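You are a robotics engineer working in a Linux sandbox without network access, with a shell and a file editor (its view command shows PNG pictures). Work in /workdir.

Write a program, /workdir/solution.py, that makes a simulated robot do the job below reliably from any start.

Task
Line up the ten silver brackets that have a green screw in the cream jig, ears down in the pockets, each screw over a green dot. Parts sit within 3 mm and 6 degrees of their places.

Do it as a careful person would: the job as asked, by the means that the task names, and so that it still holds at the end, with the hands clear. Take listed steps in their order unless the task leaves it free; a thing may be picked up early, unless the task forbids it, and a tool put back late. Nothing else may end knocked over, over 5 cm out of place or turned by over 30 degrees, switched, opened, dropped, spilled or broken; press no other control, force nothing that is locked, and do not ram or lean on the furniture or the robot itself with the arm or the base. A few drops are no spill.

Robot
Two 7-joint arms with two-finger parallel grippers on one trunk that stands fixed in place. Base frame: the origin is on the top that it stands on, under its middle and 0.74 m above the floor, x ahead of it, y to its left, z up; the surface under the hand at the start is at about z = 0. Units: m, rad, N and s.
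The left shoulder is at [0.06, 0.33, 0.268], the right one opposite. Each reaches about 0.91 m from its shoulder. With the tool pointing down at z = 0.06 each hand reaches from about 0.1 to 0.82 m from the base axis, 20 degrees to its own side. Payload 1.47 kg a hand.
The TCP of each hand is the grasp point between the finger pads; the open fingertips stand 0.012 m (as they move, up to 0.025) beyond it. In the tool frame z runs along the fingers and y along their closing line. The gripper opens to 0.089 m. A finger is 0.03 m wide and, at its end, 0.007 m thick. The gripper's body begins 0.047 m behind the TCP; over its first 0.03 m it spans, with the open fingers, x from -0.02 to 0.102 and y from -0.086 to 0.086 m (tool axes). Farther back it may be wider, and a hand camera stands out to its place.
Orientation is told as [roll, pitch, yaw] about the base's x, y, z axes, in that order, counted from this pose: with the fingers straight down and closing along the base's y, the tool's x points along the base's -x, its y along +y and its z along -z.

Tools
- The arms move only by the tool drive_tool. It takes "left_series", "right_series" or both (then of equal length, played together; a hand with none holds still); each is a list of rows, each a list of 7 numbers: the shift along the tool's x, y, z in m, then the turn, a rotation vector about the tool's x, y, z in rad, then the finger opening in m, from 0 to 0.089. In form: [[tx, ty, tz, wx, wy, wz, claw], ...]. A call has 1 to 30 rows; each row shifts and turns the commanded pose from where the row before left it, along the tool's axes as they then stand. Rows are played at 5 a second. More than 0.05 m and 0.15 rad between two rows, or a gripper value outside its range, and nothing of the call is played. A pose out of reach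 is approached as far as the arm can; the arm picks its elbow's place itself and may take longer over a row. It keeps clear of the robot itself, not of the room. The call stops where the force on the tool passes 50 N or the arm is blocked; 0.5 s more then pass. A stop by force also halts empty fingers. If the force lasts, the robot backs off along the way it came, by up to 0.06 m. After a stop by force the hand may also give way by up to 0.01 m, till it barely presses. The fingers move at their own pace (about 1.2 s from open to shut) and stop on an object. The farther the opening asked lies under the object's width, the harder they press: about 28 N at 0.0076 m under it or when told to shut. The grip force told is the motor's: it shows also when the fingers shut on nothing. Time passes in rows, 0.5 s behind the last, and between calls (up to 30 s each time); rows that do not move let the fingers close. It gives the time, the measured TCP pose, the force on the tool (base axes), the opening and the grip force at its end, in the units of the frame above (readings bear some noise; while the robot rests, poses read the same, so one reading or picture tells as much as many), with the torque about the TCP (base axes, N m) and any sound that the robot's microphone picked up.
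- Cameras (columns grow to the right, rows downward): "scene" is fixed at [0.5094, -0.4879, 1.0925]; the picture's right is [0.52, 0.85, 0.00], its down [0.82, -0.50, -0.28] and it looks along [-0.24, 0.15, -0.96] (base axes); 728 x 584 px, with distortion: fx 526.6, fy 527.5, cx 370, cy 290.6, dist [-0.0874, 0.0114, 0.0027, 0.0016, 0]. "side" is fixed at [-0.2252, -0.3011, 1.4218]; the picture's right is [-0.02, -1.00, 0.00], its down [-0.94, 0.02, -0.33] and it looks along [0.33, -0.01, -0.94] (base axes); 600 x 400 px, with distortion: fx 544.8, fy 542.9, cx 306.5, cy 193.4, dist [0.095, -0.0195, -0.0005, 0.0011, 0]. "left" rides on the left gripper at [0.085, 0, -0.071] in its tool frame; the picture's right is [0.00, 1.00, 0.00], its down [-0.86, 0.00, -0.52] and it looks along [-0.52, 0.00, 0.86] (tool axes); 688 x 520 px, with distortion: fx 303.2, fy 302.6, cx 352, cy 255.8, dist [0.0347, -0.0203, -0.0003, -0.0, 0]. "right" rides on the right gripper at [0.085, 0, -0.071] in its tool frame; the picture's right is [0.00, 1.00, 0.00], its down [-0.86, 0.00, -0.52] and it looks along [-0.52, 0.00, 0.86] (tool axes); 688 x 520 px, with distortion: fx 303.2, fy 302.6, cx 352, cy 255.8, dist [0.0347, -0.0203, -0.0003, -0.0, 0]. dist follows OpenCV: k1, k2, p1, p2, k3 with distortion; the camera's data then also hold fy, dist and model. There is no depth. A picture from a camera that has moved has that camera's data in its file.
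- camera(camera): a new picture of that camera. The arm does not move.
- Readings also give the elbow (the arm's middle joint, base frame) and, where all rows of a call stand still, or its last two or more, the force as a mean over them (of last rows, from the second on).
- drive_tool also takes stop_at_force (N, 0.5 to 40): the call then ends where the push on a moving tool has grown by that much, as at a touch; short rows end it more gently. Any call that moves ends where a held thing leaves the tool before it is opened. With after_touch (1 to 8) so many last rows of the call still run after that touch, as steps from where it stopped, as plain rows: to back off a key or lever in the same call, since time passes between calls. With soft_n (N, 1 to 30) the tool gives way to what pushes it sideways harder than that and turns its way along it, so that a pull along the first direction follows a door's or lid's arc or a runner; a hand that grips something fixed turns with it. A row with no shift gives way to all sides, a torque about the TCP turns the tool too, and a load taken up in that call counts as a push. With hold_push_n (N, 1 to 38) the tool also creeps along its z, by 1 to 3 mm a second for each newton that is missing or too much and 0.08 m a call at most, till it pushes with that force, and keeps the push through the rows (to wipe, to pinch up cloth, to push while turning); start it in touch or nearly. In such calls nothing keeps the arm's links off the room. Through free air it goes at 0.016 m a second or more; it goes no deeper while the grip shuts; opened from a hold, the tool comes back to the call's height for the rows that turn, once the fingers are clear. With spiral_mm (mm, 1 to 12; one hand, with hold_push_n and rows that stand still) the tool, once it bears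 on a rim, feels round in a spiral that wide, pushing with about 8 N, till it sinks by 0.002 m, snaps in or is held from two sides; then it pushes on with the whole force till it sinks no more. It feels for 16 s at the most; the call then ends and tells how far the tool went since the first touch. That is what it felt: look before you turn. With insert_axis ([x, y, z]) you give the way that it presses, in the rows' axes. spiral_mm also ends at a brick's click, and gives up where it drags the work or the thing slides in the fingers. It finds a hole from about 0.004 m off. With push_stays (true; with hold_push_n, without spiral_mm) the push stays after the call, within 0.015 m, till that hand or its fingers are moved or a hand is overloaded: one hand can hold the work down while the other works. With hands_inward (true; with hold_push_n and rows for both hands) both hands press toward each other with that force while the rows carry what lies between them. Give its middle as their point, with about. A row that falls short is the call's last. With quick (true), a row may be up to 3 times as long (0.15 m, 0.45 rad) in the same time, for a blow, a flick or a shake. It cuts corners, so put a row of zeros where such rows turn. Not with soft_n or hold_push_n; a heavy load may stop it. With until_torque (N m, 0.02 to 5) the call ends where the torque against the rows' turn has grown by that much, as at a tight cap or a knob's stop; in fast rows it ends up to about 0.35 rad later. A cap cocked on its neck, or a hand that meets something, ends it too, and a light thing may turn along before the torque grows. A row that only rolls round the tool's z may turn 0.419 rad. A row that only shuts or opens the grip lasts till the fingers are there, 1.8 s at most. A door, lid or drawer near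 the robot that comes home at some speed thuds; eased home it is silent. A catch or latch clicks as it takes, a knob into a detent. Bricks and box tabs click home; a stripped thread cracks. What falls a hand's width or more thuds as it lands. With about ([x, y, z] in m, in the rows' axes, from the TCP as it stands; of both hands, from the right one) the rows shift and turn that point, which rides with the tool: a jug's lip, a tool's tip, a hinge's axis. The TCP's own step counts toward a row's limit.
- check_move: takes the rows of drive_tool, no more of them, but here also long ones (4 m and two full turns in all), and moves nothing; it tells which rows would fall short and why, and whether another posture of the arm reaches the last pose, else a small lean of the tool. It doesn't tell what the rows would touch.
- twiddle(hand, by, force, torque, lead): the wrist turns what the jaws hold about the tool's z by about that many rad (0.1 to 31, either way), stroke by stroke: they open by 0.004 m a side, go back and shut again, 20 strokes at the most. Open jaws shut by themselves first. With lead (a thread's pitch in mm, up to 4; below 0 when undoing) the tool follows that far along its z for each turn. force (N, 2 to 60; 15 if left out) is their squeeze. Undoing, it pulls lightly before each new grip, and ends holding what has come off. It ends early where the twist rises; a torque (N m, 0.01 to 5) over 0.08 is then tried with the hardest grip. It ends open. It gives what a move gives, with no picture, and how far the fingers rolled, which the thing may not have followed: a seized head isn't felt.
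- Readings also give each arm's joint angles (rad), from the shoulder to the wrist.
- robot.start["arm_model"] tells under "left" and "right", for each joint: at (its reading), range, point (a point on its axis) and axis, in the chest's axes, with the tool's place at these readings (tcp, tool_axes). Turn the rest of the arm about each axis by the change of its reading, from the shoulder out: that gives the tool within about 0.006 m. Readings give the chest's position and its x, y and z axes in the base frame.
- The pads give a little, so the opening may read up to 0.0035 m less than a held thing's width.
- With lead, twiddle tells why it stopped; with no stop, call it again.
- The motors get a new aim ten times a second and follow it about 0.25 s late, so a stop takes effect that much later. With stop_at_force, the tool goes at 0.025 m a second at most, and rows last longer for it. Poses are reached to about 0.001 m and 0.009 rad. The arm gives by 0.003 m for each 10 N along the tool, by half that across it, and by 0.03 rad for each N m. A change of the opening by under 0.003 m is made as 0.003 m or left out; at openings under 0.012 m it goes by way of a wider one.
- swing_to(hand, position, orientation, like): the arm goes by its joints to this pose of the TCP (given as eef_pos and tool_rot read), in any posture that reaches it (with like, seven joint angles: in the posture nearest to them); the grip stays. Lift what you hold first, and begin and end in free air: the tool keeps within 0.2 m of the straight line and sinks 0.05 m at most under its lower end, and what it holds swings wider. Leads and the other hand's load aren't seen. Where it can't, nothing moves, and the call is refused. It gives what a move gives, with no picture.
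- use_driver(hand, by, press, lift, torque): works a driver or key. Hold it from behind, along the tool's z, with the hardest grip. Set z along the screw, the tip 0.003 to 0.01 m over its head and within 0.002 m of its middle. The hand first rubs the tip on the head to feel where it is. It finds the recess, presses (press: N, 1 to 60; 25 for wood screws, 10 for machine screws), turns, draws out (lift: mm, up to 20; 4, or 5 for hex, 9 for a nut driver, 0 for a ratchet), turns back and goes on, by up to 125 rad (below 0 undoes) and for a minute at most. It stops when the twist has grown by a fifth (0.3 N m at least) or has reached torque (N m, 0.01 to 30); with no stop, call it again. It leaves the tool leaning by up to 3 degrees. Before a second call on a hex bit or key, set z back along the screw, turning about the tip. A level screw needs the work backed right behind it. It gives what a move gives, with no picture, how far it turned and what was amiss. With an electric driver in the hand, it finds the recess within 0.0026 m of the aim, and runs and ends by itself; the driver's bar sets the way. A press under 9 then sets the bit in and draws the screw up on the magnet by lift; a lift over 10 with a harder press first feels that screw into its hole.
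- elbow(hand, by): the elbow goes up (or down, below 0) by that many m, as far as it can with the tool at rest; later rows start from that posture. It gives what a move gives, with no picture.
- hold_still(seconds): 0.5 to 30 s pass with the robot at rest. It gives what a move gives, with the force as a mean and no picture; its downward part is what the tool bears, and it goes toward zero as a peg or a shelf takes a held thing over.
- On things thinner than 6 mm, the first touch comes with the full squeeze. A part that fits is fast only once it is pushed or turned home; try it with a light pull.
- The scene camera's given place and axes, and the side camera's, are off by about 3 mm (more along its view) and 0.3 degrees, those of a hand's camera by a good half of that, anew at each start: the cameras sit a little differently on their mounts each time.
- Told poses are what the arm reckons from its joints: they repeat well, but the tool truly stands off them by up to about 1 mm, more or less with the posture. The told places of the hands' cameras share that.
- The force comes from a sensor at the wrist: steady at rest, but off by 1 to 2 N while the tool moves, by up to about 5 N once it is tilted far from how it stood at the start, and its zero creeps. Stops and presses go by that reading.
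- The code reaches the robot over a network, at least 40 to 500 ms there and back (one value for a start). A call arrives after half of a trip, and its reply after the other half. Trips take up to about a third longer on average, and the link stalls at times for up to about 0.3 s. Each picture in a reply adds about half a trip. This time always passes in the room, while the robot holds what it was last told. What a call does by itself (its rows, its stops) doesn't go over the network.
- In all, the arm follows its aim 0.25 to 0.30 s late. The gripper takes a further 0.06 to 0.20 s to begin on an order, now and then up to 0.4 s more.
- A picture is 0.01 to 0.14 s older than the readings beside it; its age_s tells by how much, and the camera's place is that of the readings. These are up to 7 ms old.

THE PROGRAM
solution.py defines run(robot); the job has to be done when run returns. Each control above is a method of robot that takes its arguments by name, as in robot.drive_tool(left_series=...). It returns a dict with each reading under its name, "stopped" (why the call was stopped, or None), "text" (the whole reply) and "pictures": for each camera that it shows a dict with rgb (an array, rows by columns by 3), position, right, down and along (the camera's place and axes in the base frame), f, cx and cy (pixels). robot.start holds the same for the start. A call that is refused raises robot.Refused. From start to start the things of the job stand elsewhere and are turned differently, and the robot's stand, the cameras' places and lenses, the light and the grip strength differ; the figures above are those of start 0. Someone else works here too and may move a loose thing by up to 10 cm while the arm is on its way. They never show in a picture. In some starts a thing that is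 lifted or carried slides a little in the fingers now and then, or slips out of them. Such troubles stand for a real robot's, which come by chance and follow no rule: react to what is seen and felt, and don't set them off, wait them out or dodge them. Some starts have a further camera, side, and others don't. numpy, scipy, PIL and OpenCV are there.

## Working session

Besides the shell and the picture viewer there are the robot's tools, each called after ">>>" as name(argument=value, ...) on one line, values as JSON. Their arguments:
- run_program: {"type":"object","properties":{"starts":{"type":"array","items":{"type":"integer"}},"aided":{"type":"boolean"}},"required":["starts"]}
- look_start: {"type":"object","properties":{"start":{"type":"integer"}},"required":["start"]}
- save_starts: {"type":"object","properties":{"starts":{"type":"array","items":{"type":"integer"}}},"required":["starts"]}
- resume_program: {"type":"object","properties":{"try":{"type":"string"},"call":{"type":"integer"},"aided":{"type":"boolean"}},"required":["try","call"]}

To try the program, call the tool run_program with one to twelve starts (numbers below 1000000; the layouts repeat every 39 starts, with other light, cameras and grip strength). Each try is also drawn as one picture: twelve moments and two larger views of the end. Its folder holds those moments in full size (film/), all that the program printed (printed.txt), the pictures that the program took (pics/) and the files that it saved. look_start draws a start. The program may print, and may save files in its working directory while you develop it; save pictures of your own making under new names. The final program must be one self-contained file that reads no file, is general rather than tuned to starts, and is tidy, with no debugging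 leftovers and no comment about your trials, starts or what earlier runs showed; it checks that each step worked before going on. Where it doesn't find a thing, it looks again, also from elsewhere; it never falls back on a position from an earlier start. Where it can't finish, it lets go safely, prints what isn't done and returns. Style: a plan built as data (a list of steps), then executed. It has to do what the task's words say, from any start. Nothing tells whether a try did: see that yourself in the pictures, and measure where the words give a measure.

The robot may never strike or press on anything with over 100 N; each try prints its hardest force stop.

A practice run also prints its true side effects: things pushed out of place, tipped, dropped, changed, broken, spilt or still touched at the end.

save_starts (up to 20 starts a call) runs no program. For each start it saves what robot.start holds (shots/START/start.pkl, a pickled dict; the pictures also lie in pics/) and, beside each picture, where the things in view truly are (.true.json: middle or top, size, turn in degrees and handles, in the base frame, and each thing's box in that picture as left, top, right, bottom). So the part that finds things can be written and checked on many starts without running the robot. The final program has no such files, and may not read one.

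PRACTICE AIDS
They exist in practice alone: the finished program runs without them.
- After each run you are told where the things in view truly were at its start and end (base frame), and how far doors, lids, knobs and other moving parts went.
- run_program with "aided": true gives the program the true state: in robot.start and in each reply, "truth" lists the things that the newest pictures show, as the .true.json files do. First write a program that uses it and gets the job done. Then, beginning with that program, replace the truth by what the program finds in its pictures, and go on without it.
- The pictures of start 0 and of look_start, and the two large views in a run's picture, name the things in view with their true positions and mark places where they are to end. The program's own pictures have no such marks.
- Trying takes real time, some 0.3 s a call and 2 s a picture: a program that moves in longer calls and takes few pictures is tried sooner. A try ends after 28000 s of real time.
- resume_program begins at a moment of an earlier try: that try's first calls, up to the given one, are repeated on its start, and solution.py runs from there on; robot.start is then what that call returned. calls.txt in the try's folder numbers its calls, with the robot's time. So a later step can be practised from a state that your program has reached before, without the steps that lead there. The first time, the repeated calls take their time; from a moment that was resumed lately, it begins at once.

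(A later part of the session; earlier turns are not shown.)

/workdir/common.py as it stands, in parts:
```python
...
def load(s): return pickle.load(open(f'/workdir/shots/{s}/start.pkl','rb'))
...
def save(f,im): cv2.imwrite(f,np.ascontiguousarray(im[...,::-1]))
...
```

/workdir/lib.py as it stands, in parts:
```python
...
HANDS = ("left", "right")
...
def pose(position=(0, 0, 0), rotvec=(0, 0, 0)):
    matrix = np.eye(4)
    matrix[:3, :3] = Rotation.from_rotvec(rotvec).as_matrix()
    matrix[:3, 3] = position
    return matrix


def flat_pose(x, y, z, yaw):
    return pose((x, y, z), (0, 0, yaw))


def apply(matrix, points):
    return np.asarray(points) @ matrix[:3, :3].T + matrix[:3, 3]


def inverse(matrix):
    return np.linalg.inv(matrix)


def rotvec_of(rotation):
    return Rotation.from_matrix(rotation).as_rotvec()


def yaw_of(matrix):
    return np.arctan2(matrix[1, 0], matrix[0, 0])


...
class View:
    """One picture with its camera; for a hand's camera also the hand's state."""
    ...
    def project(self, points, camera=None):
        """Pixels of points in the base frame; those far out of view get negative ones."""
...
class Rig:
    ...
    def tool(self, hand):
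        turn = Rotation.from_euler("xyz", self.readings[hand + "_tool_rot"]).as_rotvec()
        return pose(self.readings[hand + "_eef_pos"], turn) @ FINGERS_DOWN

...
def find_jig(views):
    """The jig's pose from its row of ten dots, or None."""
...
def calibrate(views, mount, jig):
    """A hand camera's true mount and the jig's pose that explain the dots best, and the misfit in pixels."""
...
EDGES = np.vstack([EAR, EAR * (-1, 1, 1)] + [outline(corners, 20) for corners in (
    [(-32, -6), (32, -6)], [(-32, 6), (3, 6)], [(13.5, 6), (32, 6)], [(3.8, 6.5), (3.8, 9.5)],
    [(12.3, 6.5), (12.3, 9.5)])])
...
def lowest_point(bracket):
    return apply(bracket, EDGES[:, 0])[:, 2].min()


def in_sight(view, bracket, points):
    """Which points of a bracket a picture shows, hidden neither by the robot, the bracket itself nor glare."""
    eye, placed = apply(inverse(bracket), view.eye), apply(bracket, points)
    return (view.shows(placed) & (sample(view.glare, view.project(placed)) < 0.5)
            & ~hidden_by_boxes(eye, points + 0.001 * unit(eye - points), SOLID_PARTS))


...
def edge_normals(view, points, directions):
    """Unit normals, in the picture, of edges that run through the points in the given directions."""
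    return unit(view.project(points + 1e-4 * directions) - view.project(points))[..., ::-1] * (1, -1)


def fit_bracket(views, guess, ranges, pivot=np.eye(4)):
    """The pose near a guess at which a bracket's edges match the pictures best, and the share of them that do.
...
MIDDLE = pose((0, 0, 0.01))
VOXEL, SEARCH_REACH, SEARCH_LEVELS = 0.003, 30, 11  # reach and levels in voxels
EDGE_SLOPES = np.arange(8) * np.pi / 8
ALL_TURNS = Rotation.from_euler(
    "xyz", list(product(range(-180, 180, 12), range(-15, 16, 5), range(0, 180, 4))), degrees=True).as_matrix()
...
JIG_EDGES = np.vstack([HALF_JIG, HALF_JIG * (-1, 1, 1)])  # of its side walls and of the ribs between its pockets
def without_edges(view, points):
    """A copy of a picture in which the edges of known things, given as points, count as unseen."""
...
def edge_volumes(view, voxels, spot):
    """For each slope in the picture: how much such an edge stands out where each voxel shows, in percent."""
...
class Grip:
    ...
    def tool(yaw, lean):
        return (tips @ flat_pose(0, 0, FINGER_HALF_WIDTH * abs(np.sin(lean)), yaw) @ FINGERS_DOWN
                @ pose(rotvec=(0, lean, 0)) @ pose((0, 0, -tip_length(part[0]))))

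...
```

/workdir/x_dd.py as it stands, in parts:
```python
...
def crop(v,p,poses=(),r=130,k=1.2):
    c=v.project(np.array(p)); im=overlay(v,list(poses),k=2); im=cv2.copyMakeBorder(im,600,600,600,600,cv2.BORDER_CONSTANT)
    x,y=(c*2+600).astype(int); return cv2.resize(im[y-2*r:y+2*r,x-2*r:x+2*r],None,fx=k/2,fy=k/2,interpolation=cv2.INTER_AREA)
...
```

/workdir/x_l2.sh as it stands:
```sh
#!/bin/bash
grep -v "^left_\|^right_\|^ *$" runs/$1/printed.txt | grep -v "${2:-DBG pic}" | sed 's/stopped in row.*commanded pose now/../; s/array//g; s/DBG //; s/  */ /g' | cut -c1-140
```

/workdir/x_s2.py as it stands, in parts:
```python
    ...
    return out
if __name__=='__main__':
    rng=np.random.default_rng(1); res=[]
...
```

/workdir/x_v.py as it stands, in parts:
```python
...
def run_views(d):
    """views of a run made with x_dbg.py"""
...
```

View /workdir/t.png

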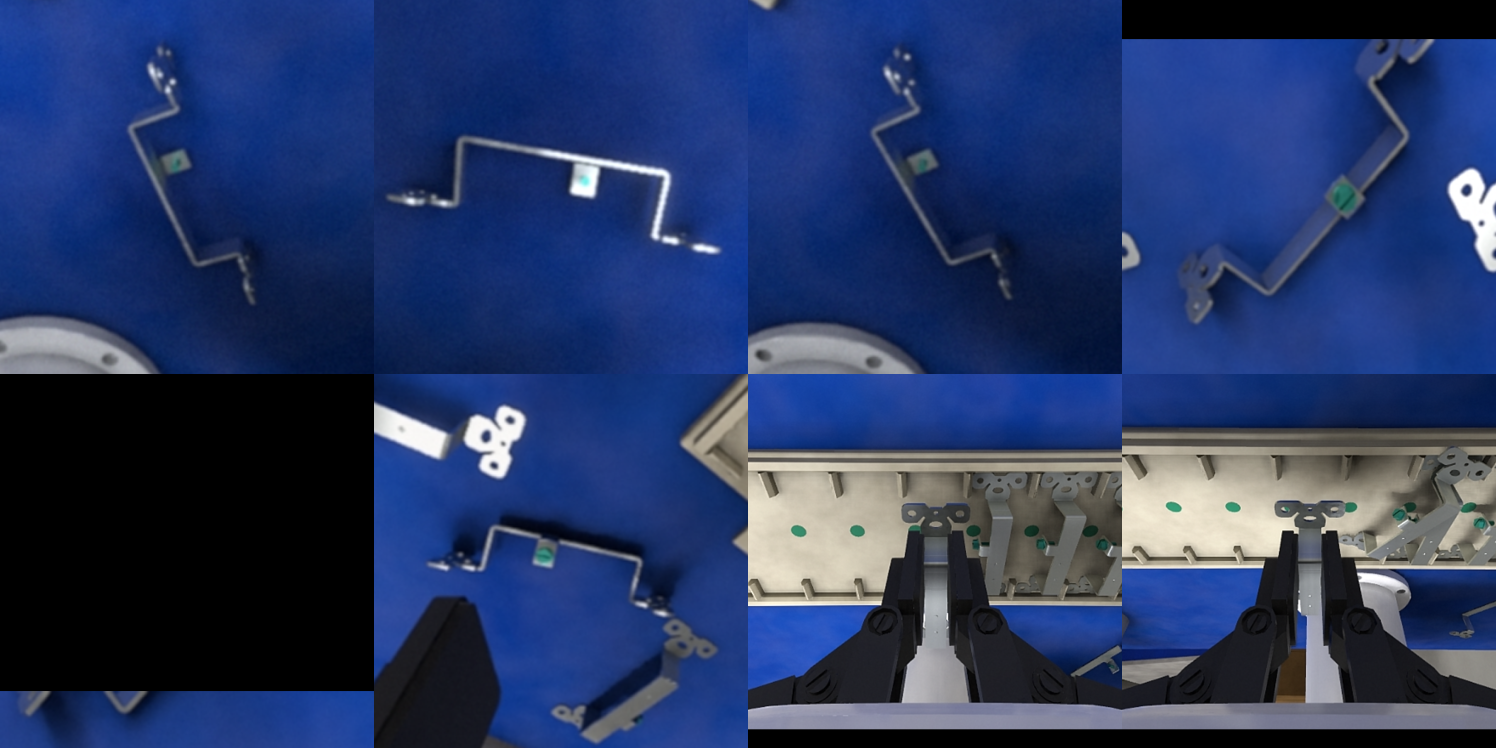

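```bash
cd /workdir && ./x_l2.sh 014_start16 "DBG pic\|DBG held\|DBG down\|DBG seat" | awk '/dropped/{f=1} f' | head -24; echo; ./x_l2.sh 014_start12 "DBG pic\|DBG held\|DBG down\|DBG seat\|DBG swing\|drv stop" | awk '/dropped/{f=1} f' | grep -v "^hover 0.[789]\|^grip .* 0.067\| 0.066 .0. 0. 1.. 0.0" | cut -c1-120 | head -50
```

```text
dropped False [ 0.1881 -0.3368 0.0808] 44
seat bracket 2 of 10: SABOTAGE
lost [ 0.188 -0.337 0.08 ] 79 192.6
found 1 0.87 (([ 0.1372, -0.3274, 0.0109]), ([-180., -0., 89.]))
truth [0.137, -0.327, 0.01] 89.0 180
seat bracket 2 of 10: no hand can take the bracket
200.7 right 1 0.066 [0. 0. 1.] 0.0 1.0 [ 0.16 -0.468] [ 0.299 -0.547 0.008] [ 0. 0. -0.]
hover 0.91 [ 0.1597 -0.4681 0.0005] -109.1 0.0003 0.0 True
grip 0.0006 0.0672 27.4 [0.3, -0.1, 0.6]
235.4 right 2 0.066 [0. 0. 1.] 0.0 1.1 [ 0.192 -0.129] [ 0.3 -0.507 0.008] [ 0. 0. -0.]
hover 0.84 [ 1.899e-01 -1.300e-01 1.000e-04] 105.9 0.003 0.0 True
grip -0.0001 0.0672 26.3 [0.1, -0.3, 0.2]
drv stop [-0.1 0.2 -0. ] [0.1 0. 0. ] .. [0.3, 0.0, 0.1] 0.0672
264.7 right 3 0.066 [0. 0. 1.] 0.0 1.0 [ 0.349 -0.107] [ 0.3 -0.467 0.008] [ 0. 0. -0.]
hover 0.93 [ 3.494e-01 -1.065e-01 3.000e-04] -64.4 0.0003 0.0 True
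grip -0.0008 0.0672 26.7 [0.0, 0.0, 0.8]
295.5 right 4 0.066 [0. 0. 1.] 0.0 1.1 [ 0.048 -0.647] [ 0.3 -0.427 0.008] [ 0. 0. -0.]
hover 0.91 [ 4.760e-02 -6.476e-01 -2.000e-04] 128.7 0.0007 0.0 True
grip -0.0 0.0672 26.5 [-0.2, 0.0, 0.4]
dropped True [ 0.2777 -0.4066 0.081 ] 54
seat bracket 5 of 10: SABOTAGE
lost [ 0.277 -0.406 0.081] -32 324.2
found 3 0.6 (([ 0.2833, -0.4014, 0.0179]), ([119., 0., -49.]))
truth [0.283, -0.402, 0.018] -49.0 120

dropped True [0.3473 0.0991 0.0807] -46
seat bracket 2 of 10: SABOTAGE
lost [0.347 0.1 0.081] 7 182.4
found 3 0.27 (([0.373 , 0.0129, 0.0311]), ([89., 9., 89.]))
truth [0.299, 0.174, 0.018] 0.0 0
250.4 left 7 0.066 [0. 0. 1.] -15.0 1.6 [0.226 0.341] [0.3 0.093 0.008] [ 0. 0. -0.]
dropped False [ 0.4448 -0.09 0.0797] 55
seat bracket 5 of 10: SABOTAGE
lost [ 0.445 -0.09 0.08 ] 171 359.5
found 3 0.8 (([ 0.4393, -0.1137, 0.0101]), ([ 0., -0., -166.]))
truth [0.44, -0.114, 0.01] -166.0 0
seat bracket 5 of 10: the bracket left the fingers on the way
lost [ 0.332 -0.169 0.045] -42 419.1
found 3 0.25 (([ 0.3436, -0.2281, 0.0086]), ([117., 1., 176.]))
truth [0.467, -0.156, 0.01] -12.0 0
seat bracket 5 of 10: the ears meet something above the pocket's floor
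lost [ 0.467 -0.156 0.045] -12 502.9
found 3 0.78 (([ 0.4661, -0.1566, 0.0108]), ([ -0., 0., -12.]))
truth [0.467, -0.157, 0.01] -12.0 0
lost [ 0.299 -0.187 0.008] 0 518.6
found 3 0.25 (([ 0.3399, -0.2256, 0.0157]), ([122., 7., 177.]))
truth [0.323, -0.164, 0.023] -29.0 5
dropped False [ 0.4595 -0.1574 0.0804] -57
seat bracket 5 of 10: SABOTAGE
lost [ 0.46 -0.157 0.081] -12 626.2
found 3 0.34 (([ 0.468 , -0.0996, 0.0163]), ([111., 4., -11.]))
truth [0.472, -0.098, 0.01] -8.0 120
seat bracket 8 of 10: no further bracket with a green screw was found
lost [0.337 0.071 0.081] 7 825.2
found 3 0.21 (([0.3429, 0.0299, 0.0224]), ([-102., -7., -52.]))
truth [0.299, 0.133, 0.018] 0.0 0
lost [ 0.411 -0.223 0.045] -42 845.6
found 3 0.64 (([ 0.3216, -0.1756, 0.0224]), ([ 0., -4., -15.]))
truth [0.323, -0.176, 0.023] -16.0 5
lost [ 0.281 -0.158 0.008] 0 878.6
found 3 0.28 (([ 0.256 , -0.2232, 0.0128]), ([ 114., 3., -179.]))
truth [0.3, -0.147, 0.018] 0.0 0
lost [ 0.566 -0.224 0.081] -12 913.4
found 3 0.28 (([ 0.5347, -0.1393, 0.0185]), ([-75., 2., 93.]))
truth [0.323, -0.176, 0.023] -16.0 5
1002.4 right 4 0.0116 [0. 0. 1.] 0.0 2.3 [ 0.322 -0.176] [ 0.3 -0.027 0.008] [ 0. 0. -0.]
grip 0.0001 0.011 21.1 [-0.3, -0.2, 0.3]
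seat bracket 8 of 10: the ears meet something above the pocket's floor
lost [ 0.319 -0.175 0.051] -15 1052.9
found 3 0.67 (([ 0.3187, -0.1744, 0.022 ]), ([ 0., -5., -15.]))
truth [0.319, -0.174, 0.022] -15.0 5
lost [ 0.3 -0.027 0.008] 0 1069.5
found 3 0.68 (([ 0.299 , -0.0866, 0.0192]), ([ -0., -0., -67.]))
truth [0.3, -0.086, 0.02] -67.0 0
1104.0 right 5 0.066 [0. 0. 1.] 15.0 1.2 [ 0.299 -0.087] [0.299 0.013 0.008] [ 0. 0. -0.]
```

```bash
cd /workdir && cat > x_ds.py <<'EOF'
"""dataset of searches: /tmp/ds.pkl = list of dict(name, views, spot, edges, targets)"""
from x_dd import *
import sys
out=[]
for d in sys.argv[1:]:
    vs,told,mount=run_views(d); meta=pickle.load(open(f'runs/{d}/views.pkl','rb'))[0]; L=open(f'runs/{d}/printed.txt').read().split('\n')
    jig=find_jig([v for v in vs[:14] if v.tool[2,3]>0.3]); J={h:calibrate([v for v in vs[:20] if v.hand==h and v.tool[2,3]<0.12][:4],told[h],jig)[1] for h in HANDS}; seen=[]
    for i,l in enumerate(L):
        if not l.startswith('DBG lost' if d[:3]!='013' else 'DBG dropped'): continue
        x,y=map(float,re.findall(r'-?\d+\.?\d*(?:e[-+]\d+)?',l)[:2]); ids=[]
        for m in L[i+1:]:
            if m.startswith('DBG pic'): ids.append(int(m.split()[2]))
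            if m.startswith('DBG found') or len(ids)==3: break
        T={tuple(t['centre']):t for k in ids for t in meta[k]['truth'] or [] if 'zinc bracket' in t['name']}.values()
        tg=[t for t in T if (t['tilt']>1 or t['centre'][2]>0.0195) and np.abs(np.array(t['centre'][:2])-(x,y)).max()<0.088]
        if not tg or not ids: continue
        key=(tg[0]['tilt']>170,)
        if tg[0]['tilt']>170 and seen.count(key)>=1: continue
        seen.append(key); V=[vs[k] for k in ids]; kn=[]
        for u in T:
            if u in tg or u['tilt']>1 or np.abs(np.array(u['centre'][:2])-(x,y)).max()>0.2: continue
            kn.append(fit_bracket(V,flat_pose(*u['centre'][:2],u['centre'][2]-0.0102,np.radians(u['yaw'])),(0.002,0.002,0.001,0,0,0.02))[0])
        edges=[np.vstack([apply(J[v.hand],JIG_EDGES)]+[apply(k,EDGES[:,0]) for k in kn]) for v in V]
        out.append(dict(name=f'{d[2:3]}_{d[9:]}:{ids[0]}',views=[{**{k:getattr(v,k) for k in('camera','matrix','distortion','hand','tool','opening','covered')},'rgb':v.rgb.astype(np.uint8)} for v in V],spot=np.array([x,y,0.02]),edges=edges,targets=tg))
        print(out[-1]['name'],len(V),[(t['tilt'],t['centre']) for t in tg],flush=True)
pickle.dump(out,open('ds.pkl','wb'))
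EOF
OMP_NUM_THREADS=1 timeout 560 python3 x_ds.py 014_start1 014_start7 014_start12 014_start16 013_start11 013_start12 013_start13 013_start15 2>&1 | cut -c1-110 | awk '{printf "%s; ", $1" "$2" "$3} END {print NR}'
```

```text
4_1:19 3 [(142,; 4_1:23 3 [(96,; 4_1:34 3 [(120,; 4_1:47 3 [(180,; 4_7:22 3 [(166,; 4_7:26 3 [(180,; 4_7:36 3 [(5,; 4_7:48 3 [(4,; 4_7:58 3 [(4,; 4_12:36 3 [(5,; 4_12:46 3 [(5,; 4_12:54 3 [(120,; 4_12:75 3 [(5,; 4_12:78 3 [(5,; 4_12:92 3 [(5,; 4_12:95 3 [(5,; 4_16:24 1 [(180,; 4_16:35 3 [(120,; 4_16:39 3 [(120,; 4_16:49 3 [(120,; 4_16:56 3 [(14,; 4_16:59 3 [(120,; 4_16:66 3 [(5,; 3_11:26 3 [(138,; 3_11:30 3 [(168,; 3_11:38 3 [(10,; 3_12:26 3 [(64,; 3_12:30 3 [(5,; 3_12:34 3 [(7,; 3_12:38 3 [(5,; 3_13:25 3 [(180,; 3_13:37 3 [(90,; 3_15:26 3 [(9,; 3_15:30 3 [(0,; 3_15:34 3 [(5,; 3_15:38 3 [(5,; 36
```

```bash
cd /workdir && cat > x_s4.py <<'EOF'
from lib import *
import pickle,sys,time,lib
np.set_printoptions(suppress=True,linewidth=200,precision=3)
DS=pickle.load(open('ds.pkl','rb'))
def views_of(e,blur):
    out=[]
    for v,pts in zip(e['views'],e['edges']):
        v=View(**{**v,'rgb':v['rgb'].astype(np.float32)})
        if blur: v.edge_tensor=cv2.GaussianBlur(v.edge_tensor,(0,0),blur)
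        out.append(without_edges(v,pts))
    return out
def likely(views, spot, count, dedupe):
    border, below = 20, 12
    across = VOXEL * np.arange(-SEARCH_REACH - border, SEARCH_REACH + border + 1)
    heights = 0.008 + VOXEL * np.arange(-below, SEARCH_LEVELS + below)
    z, x, y = np.meshgrid(heights, spot[0] + across, spot[1] + across, indexing="ij")
    voxels = np.stack([x, y, z], axis=-1).reshape(-1, 3)
    first, length = below * x[0].size, SEARCH_LEVELS * x[0].size
    inner = np.flatnonzero(np.abs(voxels[first:first + length, :2] - spot[:2]).max(axis=1) < SEARCH_REACH * VOXEL)
    iz=voxels[first+inner,2]
    points = (EDGES[::4, 0] - MIDDLE[:3, 3]) @ np.swapaxes(ALL_TURNS, 1, 2)
    directions = EDGES[::4, 1] @ np.swapaxes(ALL_TURNS, 1, 2)
    offsets = first + np.round(points / VOXEL).astype(int) @ (len(across), 1, x[0].size)
    volumes, starts, keys = np.concatenate([edge_volumes(view, voxels, spot) for view in views]).ravel(), [], []
    for index, view in enumerate(views):
        normals = edge_normals(view, spot + points, directions)
        slopes = np.round(np.arctan2(normals[..., 1], normals[..., 0]) / EDGE_SLOPES[1]).astype(int) % len(EDGE_SLOPES)
        starts.append((index * len(EDGE_SLOPES) + slopes) * len(voxels) + offsets)
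        keys.append(np.round(view.project(spot+points)/dedupe).astype(int)@(1,1000)*8+index if dedupe else np.arange(slopes.size).reshape(slopes.shape)*8+index)
    found = []
    for turn, ts, ks, low in zip(ALL_TURNS, np.hstack(starts), np.hstack(keys), points[:,:,2].min(axis=1)):
        scores = np.zeros(length, np.int16)
        for start in dict(zip(ks.tolist(),ts.tolist())).values():
            scores += volumes[start:start + length]
        ok=inner[np.searchsorted(iz,-low-0.003):]
        best = ok[scores[ok].argmax()]
        found.append((scores[best], pose(voxels[first + best], rotvec_of(turn)) @ inverse(MIDDLE)))
    return [bracket for _, bracket in sorted(found, key=lambda entry: -entry[0])[:count]]
def is_true(b,e,tol=0.004,at=12):
    c=apply(b,[0,0,.01]); return any(np.linalg.norm(c-t['centre'])<tol and abs(np.degrees(np.arccos(np.clip(b[2,2],-1,1)))-t['tilt'])<at and abs(np.sin(yaw_of(b)-np.radians(t['yaw'])))<0.12 for t in e['targets'])
def refined(views,b):
    for _ in range(2): b,s=fit_bracket(views,b,[1e-9]*6,MIDDLE)
    sh=np.mean([in_sight(v,b,EDGES[:,0]) for v in views]); return b,s*sh**.5*(lowest_point(b)>-0.003)
if __name__=='__main__':
    names=['4_1:23','4_1:34','4_12:36','4_12:46','4_12:54','4_16:35','4_16:49','3_12:26','3_12:34','3_13:37','4_7:48','4_12:92']
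    for e in [e for e in DS if e['name'] in names][int(sys.argv[1])::2]:
        line=[]
        for blur,dd in ((0,0),(0,6),(1,6)):
            V=views_of(e,blur); C=likely(V,e['spot'],2000,dd); rank=next((k for k,b in enumerate(C) if is_true(b,e,0.006,16)),-1)
            F=[refined(V,b) for b in C[:40]+[C[rank]]]
            line.append(f"#{rank} T{max([s for b,s in F if is_true(b,e)]+[0]):.2f} F{max([s for b,s in F if not is_true(b,e,0.008,30)]+[0]):.2f}")
        print(e['name'],e['targets'][0]['tilt'],' | '.join(line),flush=True)
EOF
export OMP_NUM_THREADS=1; (python3 x_s4.py 0 > /tmp/o0 2>&1 &) ; timeout 570 python3 x_s4.py 1 > /tmp/o1 2>&1; sleep 5; cat /tmp/o0 /tmp/o1
```

```text
4_1:23 96 #0 T0.42 F0.33 | #0 T0.42 F0.31 | #0 T0.39 F0.29
4_7:48 4 #0 T0.64 F0.26 | #0 T0.64 F0.25 | #0 T0.62 F0.19
4_12:46 5 #251 T0.55 F0.29 | #158 T0.55 F0.21 | #247 T0.52 F0.17
4_12:92 5 #5 T0.67 F0.33 | #0 T0.67 F0.35 | #0 T0.62 F0.15
4_16:49 120 #1 T0.56 F0.28 | #0 T0.56 F0.21 | #0 T0.51 F0.28
4_1:34 120 #93 T0.00 F0.28 | #922 T0.00 F0.16 | #844 T0.00 F0.17
4_12:36 5 #54 T0.56 F0.34 | #5 T0.56 F0.20 | #9 T0.53 F0.22
4_12:54 120 #0 T0.34 F0.30 | #0 T0.31 F0.29 | #2 T0.27 F0.27
4_16:35 120 #0 T0.60 F0.36 | #0 T0.60 F0.28 | #0 T0.56 F0.17
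3_12:26 64 #0 T0.45 F0.26 | #0 T0.45 F0.28 | #0 T0.42 F0.25
3_13:37 90 #0 T0.36 F0.30 | #0 T0.36 F0.23 | #0 T0.33 F0.22
```

```bash
cd /workdir && cat > x_t.py <<'EOF'
from x_s4 import *
from x_dd import crop,save
rows=[]
for n in ('4_1:34','4_12:54','4_1:23'):
    e=next(e for e in DS if e['name']==n); t=e['targets'][0]; V=views_of(e,0)
    C=[pose(t['centre'])@flat_pose(0,0,0,np.radians(t['yaw']))@pose(rotvec=(s*np.radians(t['tilt']),0,0))@inverse(MIDDLE) for s in (1,-1)]
    F=[refined(V,b) for b in C]; print(n,[(round(s,2),(apply(b,[0,0,.01])-t['centre']).round(4),[round(float(in_sight(v,b,EDGES[:,0]).mean()),2) for v in V]) for b,s in F])
    b=max(F,key=lambda f:f[1])[0]
    rows.append(np.hstack([crop(v,t['centre'],[b],r=95,k=2.6) for v in V]))
save('t.png',np.vstack(rows))
EOF
python3 x_t.py
```

```text
4_1:34 [(np.float64(0.37), array([ 0.   , -0.001,  0.004]), [0.55, 0.07, 0.74]), (np.float64(0.17), array([-0.   , -0.001,  0.002]), [0.75, 0.24, 0.92])]
4_12:54 [(np.float64(0.34), array([-0.001, -0.   ,  0.002]), [0.69, 0.44, 0.71]), (np.float64(0.17), array([-0.001, -0.001,  0.002]), [0.92, 0.46, 0.91])]
4_1:23 [(np.float64(0.22), array([-0.   , -0.001, -0.   ]), [0.73, 0.74, 0.73]), (np.float64(0.46), array([-0.001, -0.001,  0.001]), [0.75, 0.79, 0.76])]
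```

View /workdir/t.png

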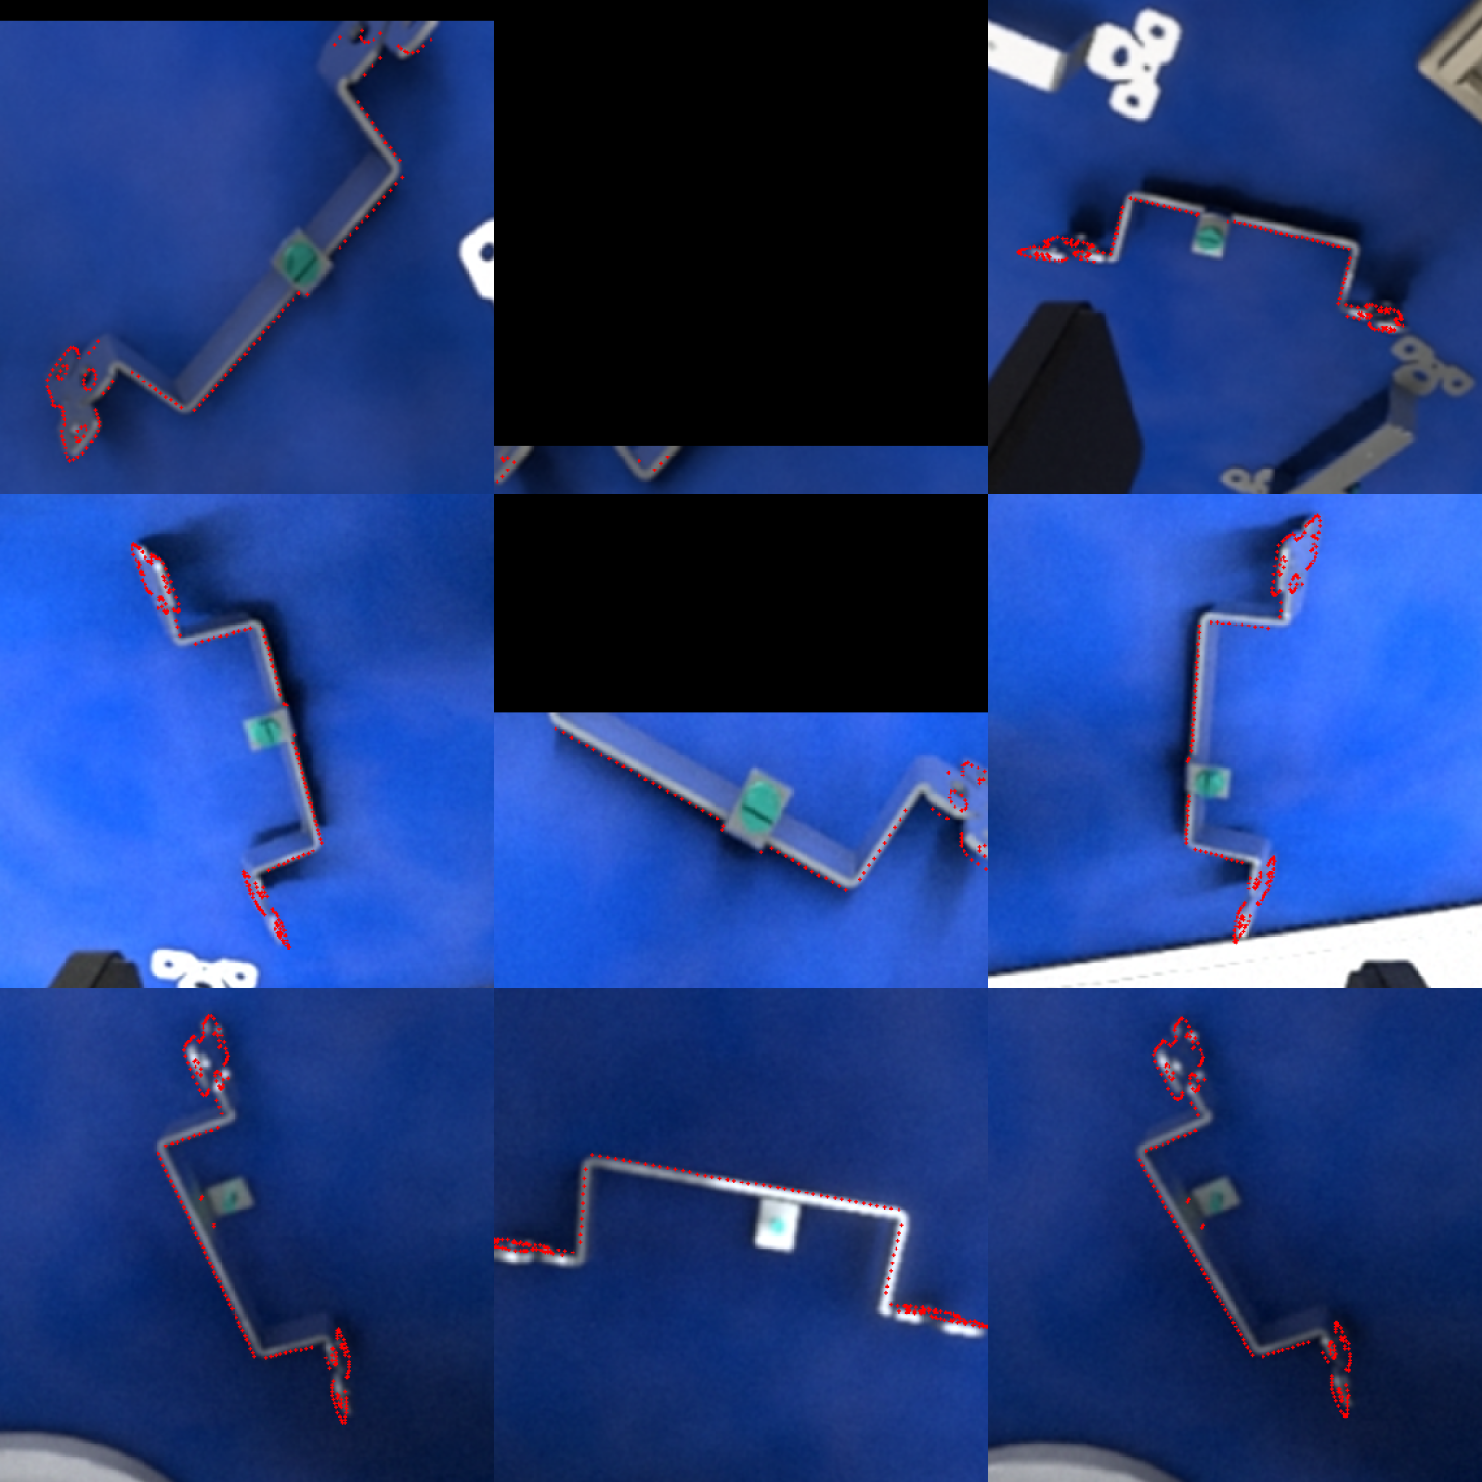

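```bash
cd /workdir && cat > x_s5.py <<'EOF'
from x_s4 import *
def tensor(v,sig,k,gain):
    warmth = cv2.GaussianBlur(v.rgb[..., 0] - v.rgb[..., 2], (0, 0), 0.8)
    layers = np.dstack([v.smooth, 5 * warmth])
    if sig: layers=cv2.GaussianBlur(layers,(0,0),sig)
    scale = 14 * (cv2.GaussianBlur(v.rgb.mean(axis=2), (0, 0), 2) + 15)[..., None]/gain
    S=lambda im,o:cv2.Sobel(im,cv2.CV_32F,*o)
    gx,gy=S(layers,(1,0))/scale,S(layers,(0,1))/scale
    xx,xy,yy=(k*S(layers,o)*2/scale for o in ((2,0),(1,1),(0,2)))
    return np.dstack([(gx*gx+xx*xx+xy*xy).sum(2),(gx*gy+xy*(xx+yy)).sum(2),(gy*gy+yy*yy+xy*xy).sum(2)])
def views5(e,*a):
    out=[]
    for v,pts in zip(e['views'],e['edges']):
        v=View(**{**v,'rgb':v['rgb'].astype(np.float32)}); v.edge_tensor=tensor(v,*a); out.append(without_edges(v,pts))
    return out
if __name__=='__main__':
    names=['4_1:23','4_1:34','4_12:54','4_16:35','4_16:49','3_12:26','3_13:37','4_1:19','4_12:46','4_7:48','3_12:34','4_1:47']
    OPT=((0,0,1),(0,1.0,1),(0,1.4,1),(0.8,1.3,1.3),(0.8,1.7,1.3),(1.2,1.8,1.6))
    print(OPT)
    for e in [e for e in DS if e['name'] in names]:
        t=e['targets'][0]; line=[]
        C=[pose(t['centre'])@flat_pose(0,0,0,np.radians(t['yaw']))@pose(rotvec=r)@inverse(MIDDLE) for s in (1,-1) for r in ([(s*np.radians(t['tilt']),0,0)] if t['tilt']>20 else [(0,s*np.radians(t['tilt']),0)])]
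        for o in OPT:
            V=views5(e,*o); b,s=max([refined(V,b) for b in C],key=lambda f:f[1]); d=(apply(b,[0,0,.0102])-t['centre'])*1000
            line.append(f"{s:.2f} {np.hypot(*d[:2]):.1f} z{d[2]:+.1f} r{np.degrees(np.arccos(b[2,2]))-t['tilt']:+.0f}")
        print(f"{e['name']:8}",t['tilt'],' | '.join(line),flush=True)
EOF
OMP_NUM_THREADS=1 python3 x_s5.py
```

```text
((0, 0, 1), (0, 1.0, 1), (0, 1.4, 1), (0.8, 1.3, 1.3), (0.8, 1.7, 1.3), (1.2, 1.8, 1.6))
4_1:19   142 0.78 0.3 z+0.6 r-0 | 0.75 0.3 z+0.5 r+0 | 0.68 0.3 z+0.4 r+0 | 0.69 0.3 z+0.4 r+0 | 0.58 0.4 z+0.2 r+0 | 0.55 0.5 z+0.0 r+0
4_1:23   96 0.46 0.8 z+0.9 r+2 | 0.43 0.8 z+1.0 r+2 | 0.41 0.7 z+0.9 r+1 | 0.42 1.2 z+0.8 r+1 | 0.40 0.9 z+0.5 r+1 | 0.38 1.1 z+1.4 r+1
4_1:34   120 0.37 1.3 z+3.9 r+1 | 0.32 1.2 z+3.7 r+1 | 0.36 1.8 z+2.4 r+1 | 0.28 1.4 z+3.9 r+0 | 0.33 1.7 z+2.5 r+2 | 0.28 1.9 z+3.0 r+2
4_1:47   180 0.78 0.6 z+2.1 r-0 | 0.75 0.6 z+2.1 r-0 | 0.68 0.7 z+2.0 r-1 | 0.70 0.7 z+2.1 r-1 | 0.57 0.7 z+1.9 r-1 | 0.53 0.7 z+1.8 r-1
4_7:48   4 0.67 0.8 z+0.4 r-0 | 0.65 0.7 z+0.4 r-0 | 0.63 0.7 z+0.4 r+0 | 0.64 0.7 z+0.4 r+0 | 0.56 0.5 z+0.3 r-0 | 0.50 0.5 z+0.1 r+0
4_12:46  5 0.58 0.9 z-0.8 r-0 | 0.56 0.9 z-0.7 r-0 | 0.52 1.0 z-0.6 r+0 | 0.50 0.9 z-0.7 r+0 | 0.45 1.0 z-0.7 r+1 | 0.42 1.0 z-0.8 r+1
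4_12:54  120 0.34 1.5 z+1.8 r+3 | 0.35 1.5 z+1.6 r+3 | 0.33 1.3 z+1.2 r+3 | 0.29 1.4 z+1.9 r+3 | 0.29 1.2 z+1.1 r+4 | 0.26 1.3 z+1.3 r+4
4_16:35  120 0.60 0.5 z-0.2 r-1 | 0.59 0.4 z-0.4 r-1 | 0.58 0.3 z-0.3 r-1 | 0.58 0.3 z-0.4 r-0 | 0.58 0.4 z-0.3 r-1 | 0.56 0.5 z-0.3 r-1
4_16:49  120 0.58 0.7 z-0.3 r+0 | 0.53 0.5 z-0.5 r+0 | 0.49 0.5 z-0.6 r+0 | 0.50 0.6 z-0.6 r+1 | 0.46 0.6 z-0.8 r+0 | 0.43 0.7 z-0.7 r+0
3_12:26  64 0.44 0.2 z+1.0 r-3 | 0.42 0.5 z+0.8 r-3 | 0.50 0.5 z+0.2 r-3 | 0.40 0.6 z+0.3 r-3 | 0.45 0.6 z+0.0 r-3 | 0.41 0.5 z+0.0 r-3
3_12:34  7 0.73 1.7 z+0.2 r+0 | 0.68 1.7 z+0.1 r+0 | 0.61 1.7 z+0.1 r+0 | 0.60 1.7 z+0.1 r+0 | 0.50 1.7 z+0.1 r+0 | 0.43 1.7 z+0.1 r+0
3_13:37  90 0.38 0.4 z+1.9 r-3 | 0.31 0.2 z+1.5 r-3 | 0.33 0.4 z+1.4 r-1 | 0.27 0.1 z+1.4 r-2 | 0.32 0.4 z+1.6 r-1 | 0.31 0.4 z+1.8 r-1
```

```bash
cd /workdir; ls; cat build.sh; wc -l src/*.py
```

```text
build.sh
carve.py
common.py
ds.pkl
edge_rec.npy
feas.py
hull.pkl
kin0.py
lay.py
lib.py
nulls.py
pics
probe_an.py
runs
shots
showhull.py
solution.py
src
start0
t.png
v
x_c2.py
x_carry.py
x_ch.py
x_choose.py
x_cmp.py
x_dbg.py
x_dd.py
x_det.py
x_drop.py
x_drop2.py
x_ds.py
x_e2.py
x_e3.py
x_e4.py
x_exp.py
x_l2.sh
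x_log.py
x_m1.py
x_m2.py
x_probe.py
x_r2.py
x_r3.py
x_r4.py
x_r5.py
x_r6.py
x_room.py
x_run1.py
x_s1.py
x_s2.py
x_s3.py
x_s4.py
x_s5.py
x_shape.py
x_t.py
x_tab.py
x_v.py
xlib.py
#!/bin/bash
cd /workdir; cat src/[a-y]_*.py > lib.py
if [ -n "$1" ]; then cat lib.py $1 > solution.py; else cp lib.py solution.py; fi
python3 -c "import ast;ast.parse(open('solution.py').read())"
   30 src/a_head.py
  167 src/b_kin.py
   91 src/c_body.py
  135 src/d_view.py
   80 src/e_room.py
  142 src/f_paths.py
   88 src/g_rig.py
  111 src/h_jig.py
  175 src/i_bracket.py
   79 src/j_search.py
  100 src/m_mover.py
  144 src/n_grips.py
  408 src/p_job.py
   44 src/x_plan.py
 1794 total
```

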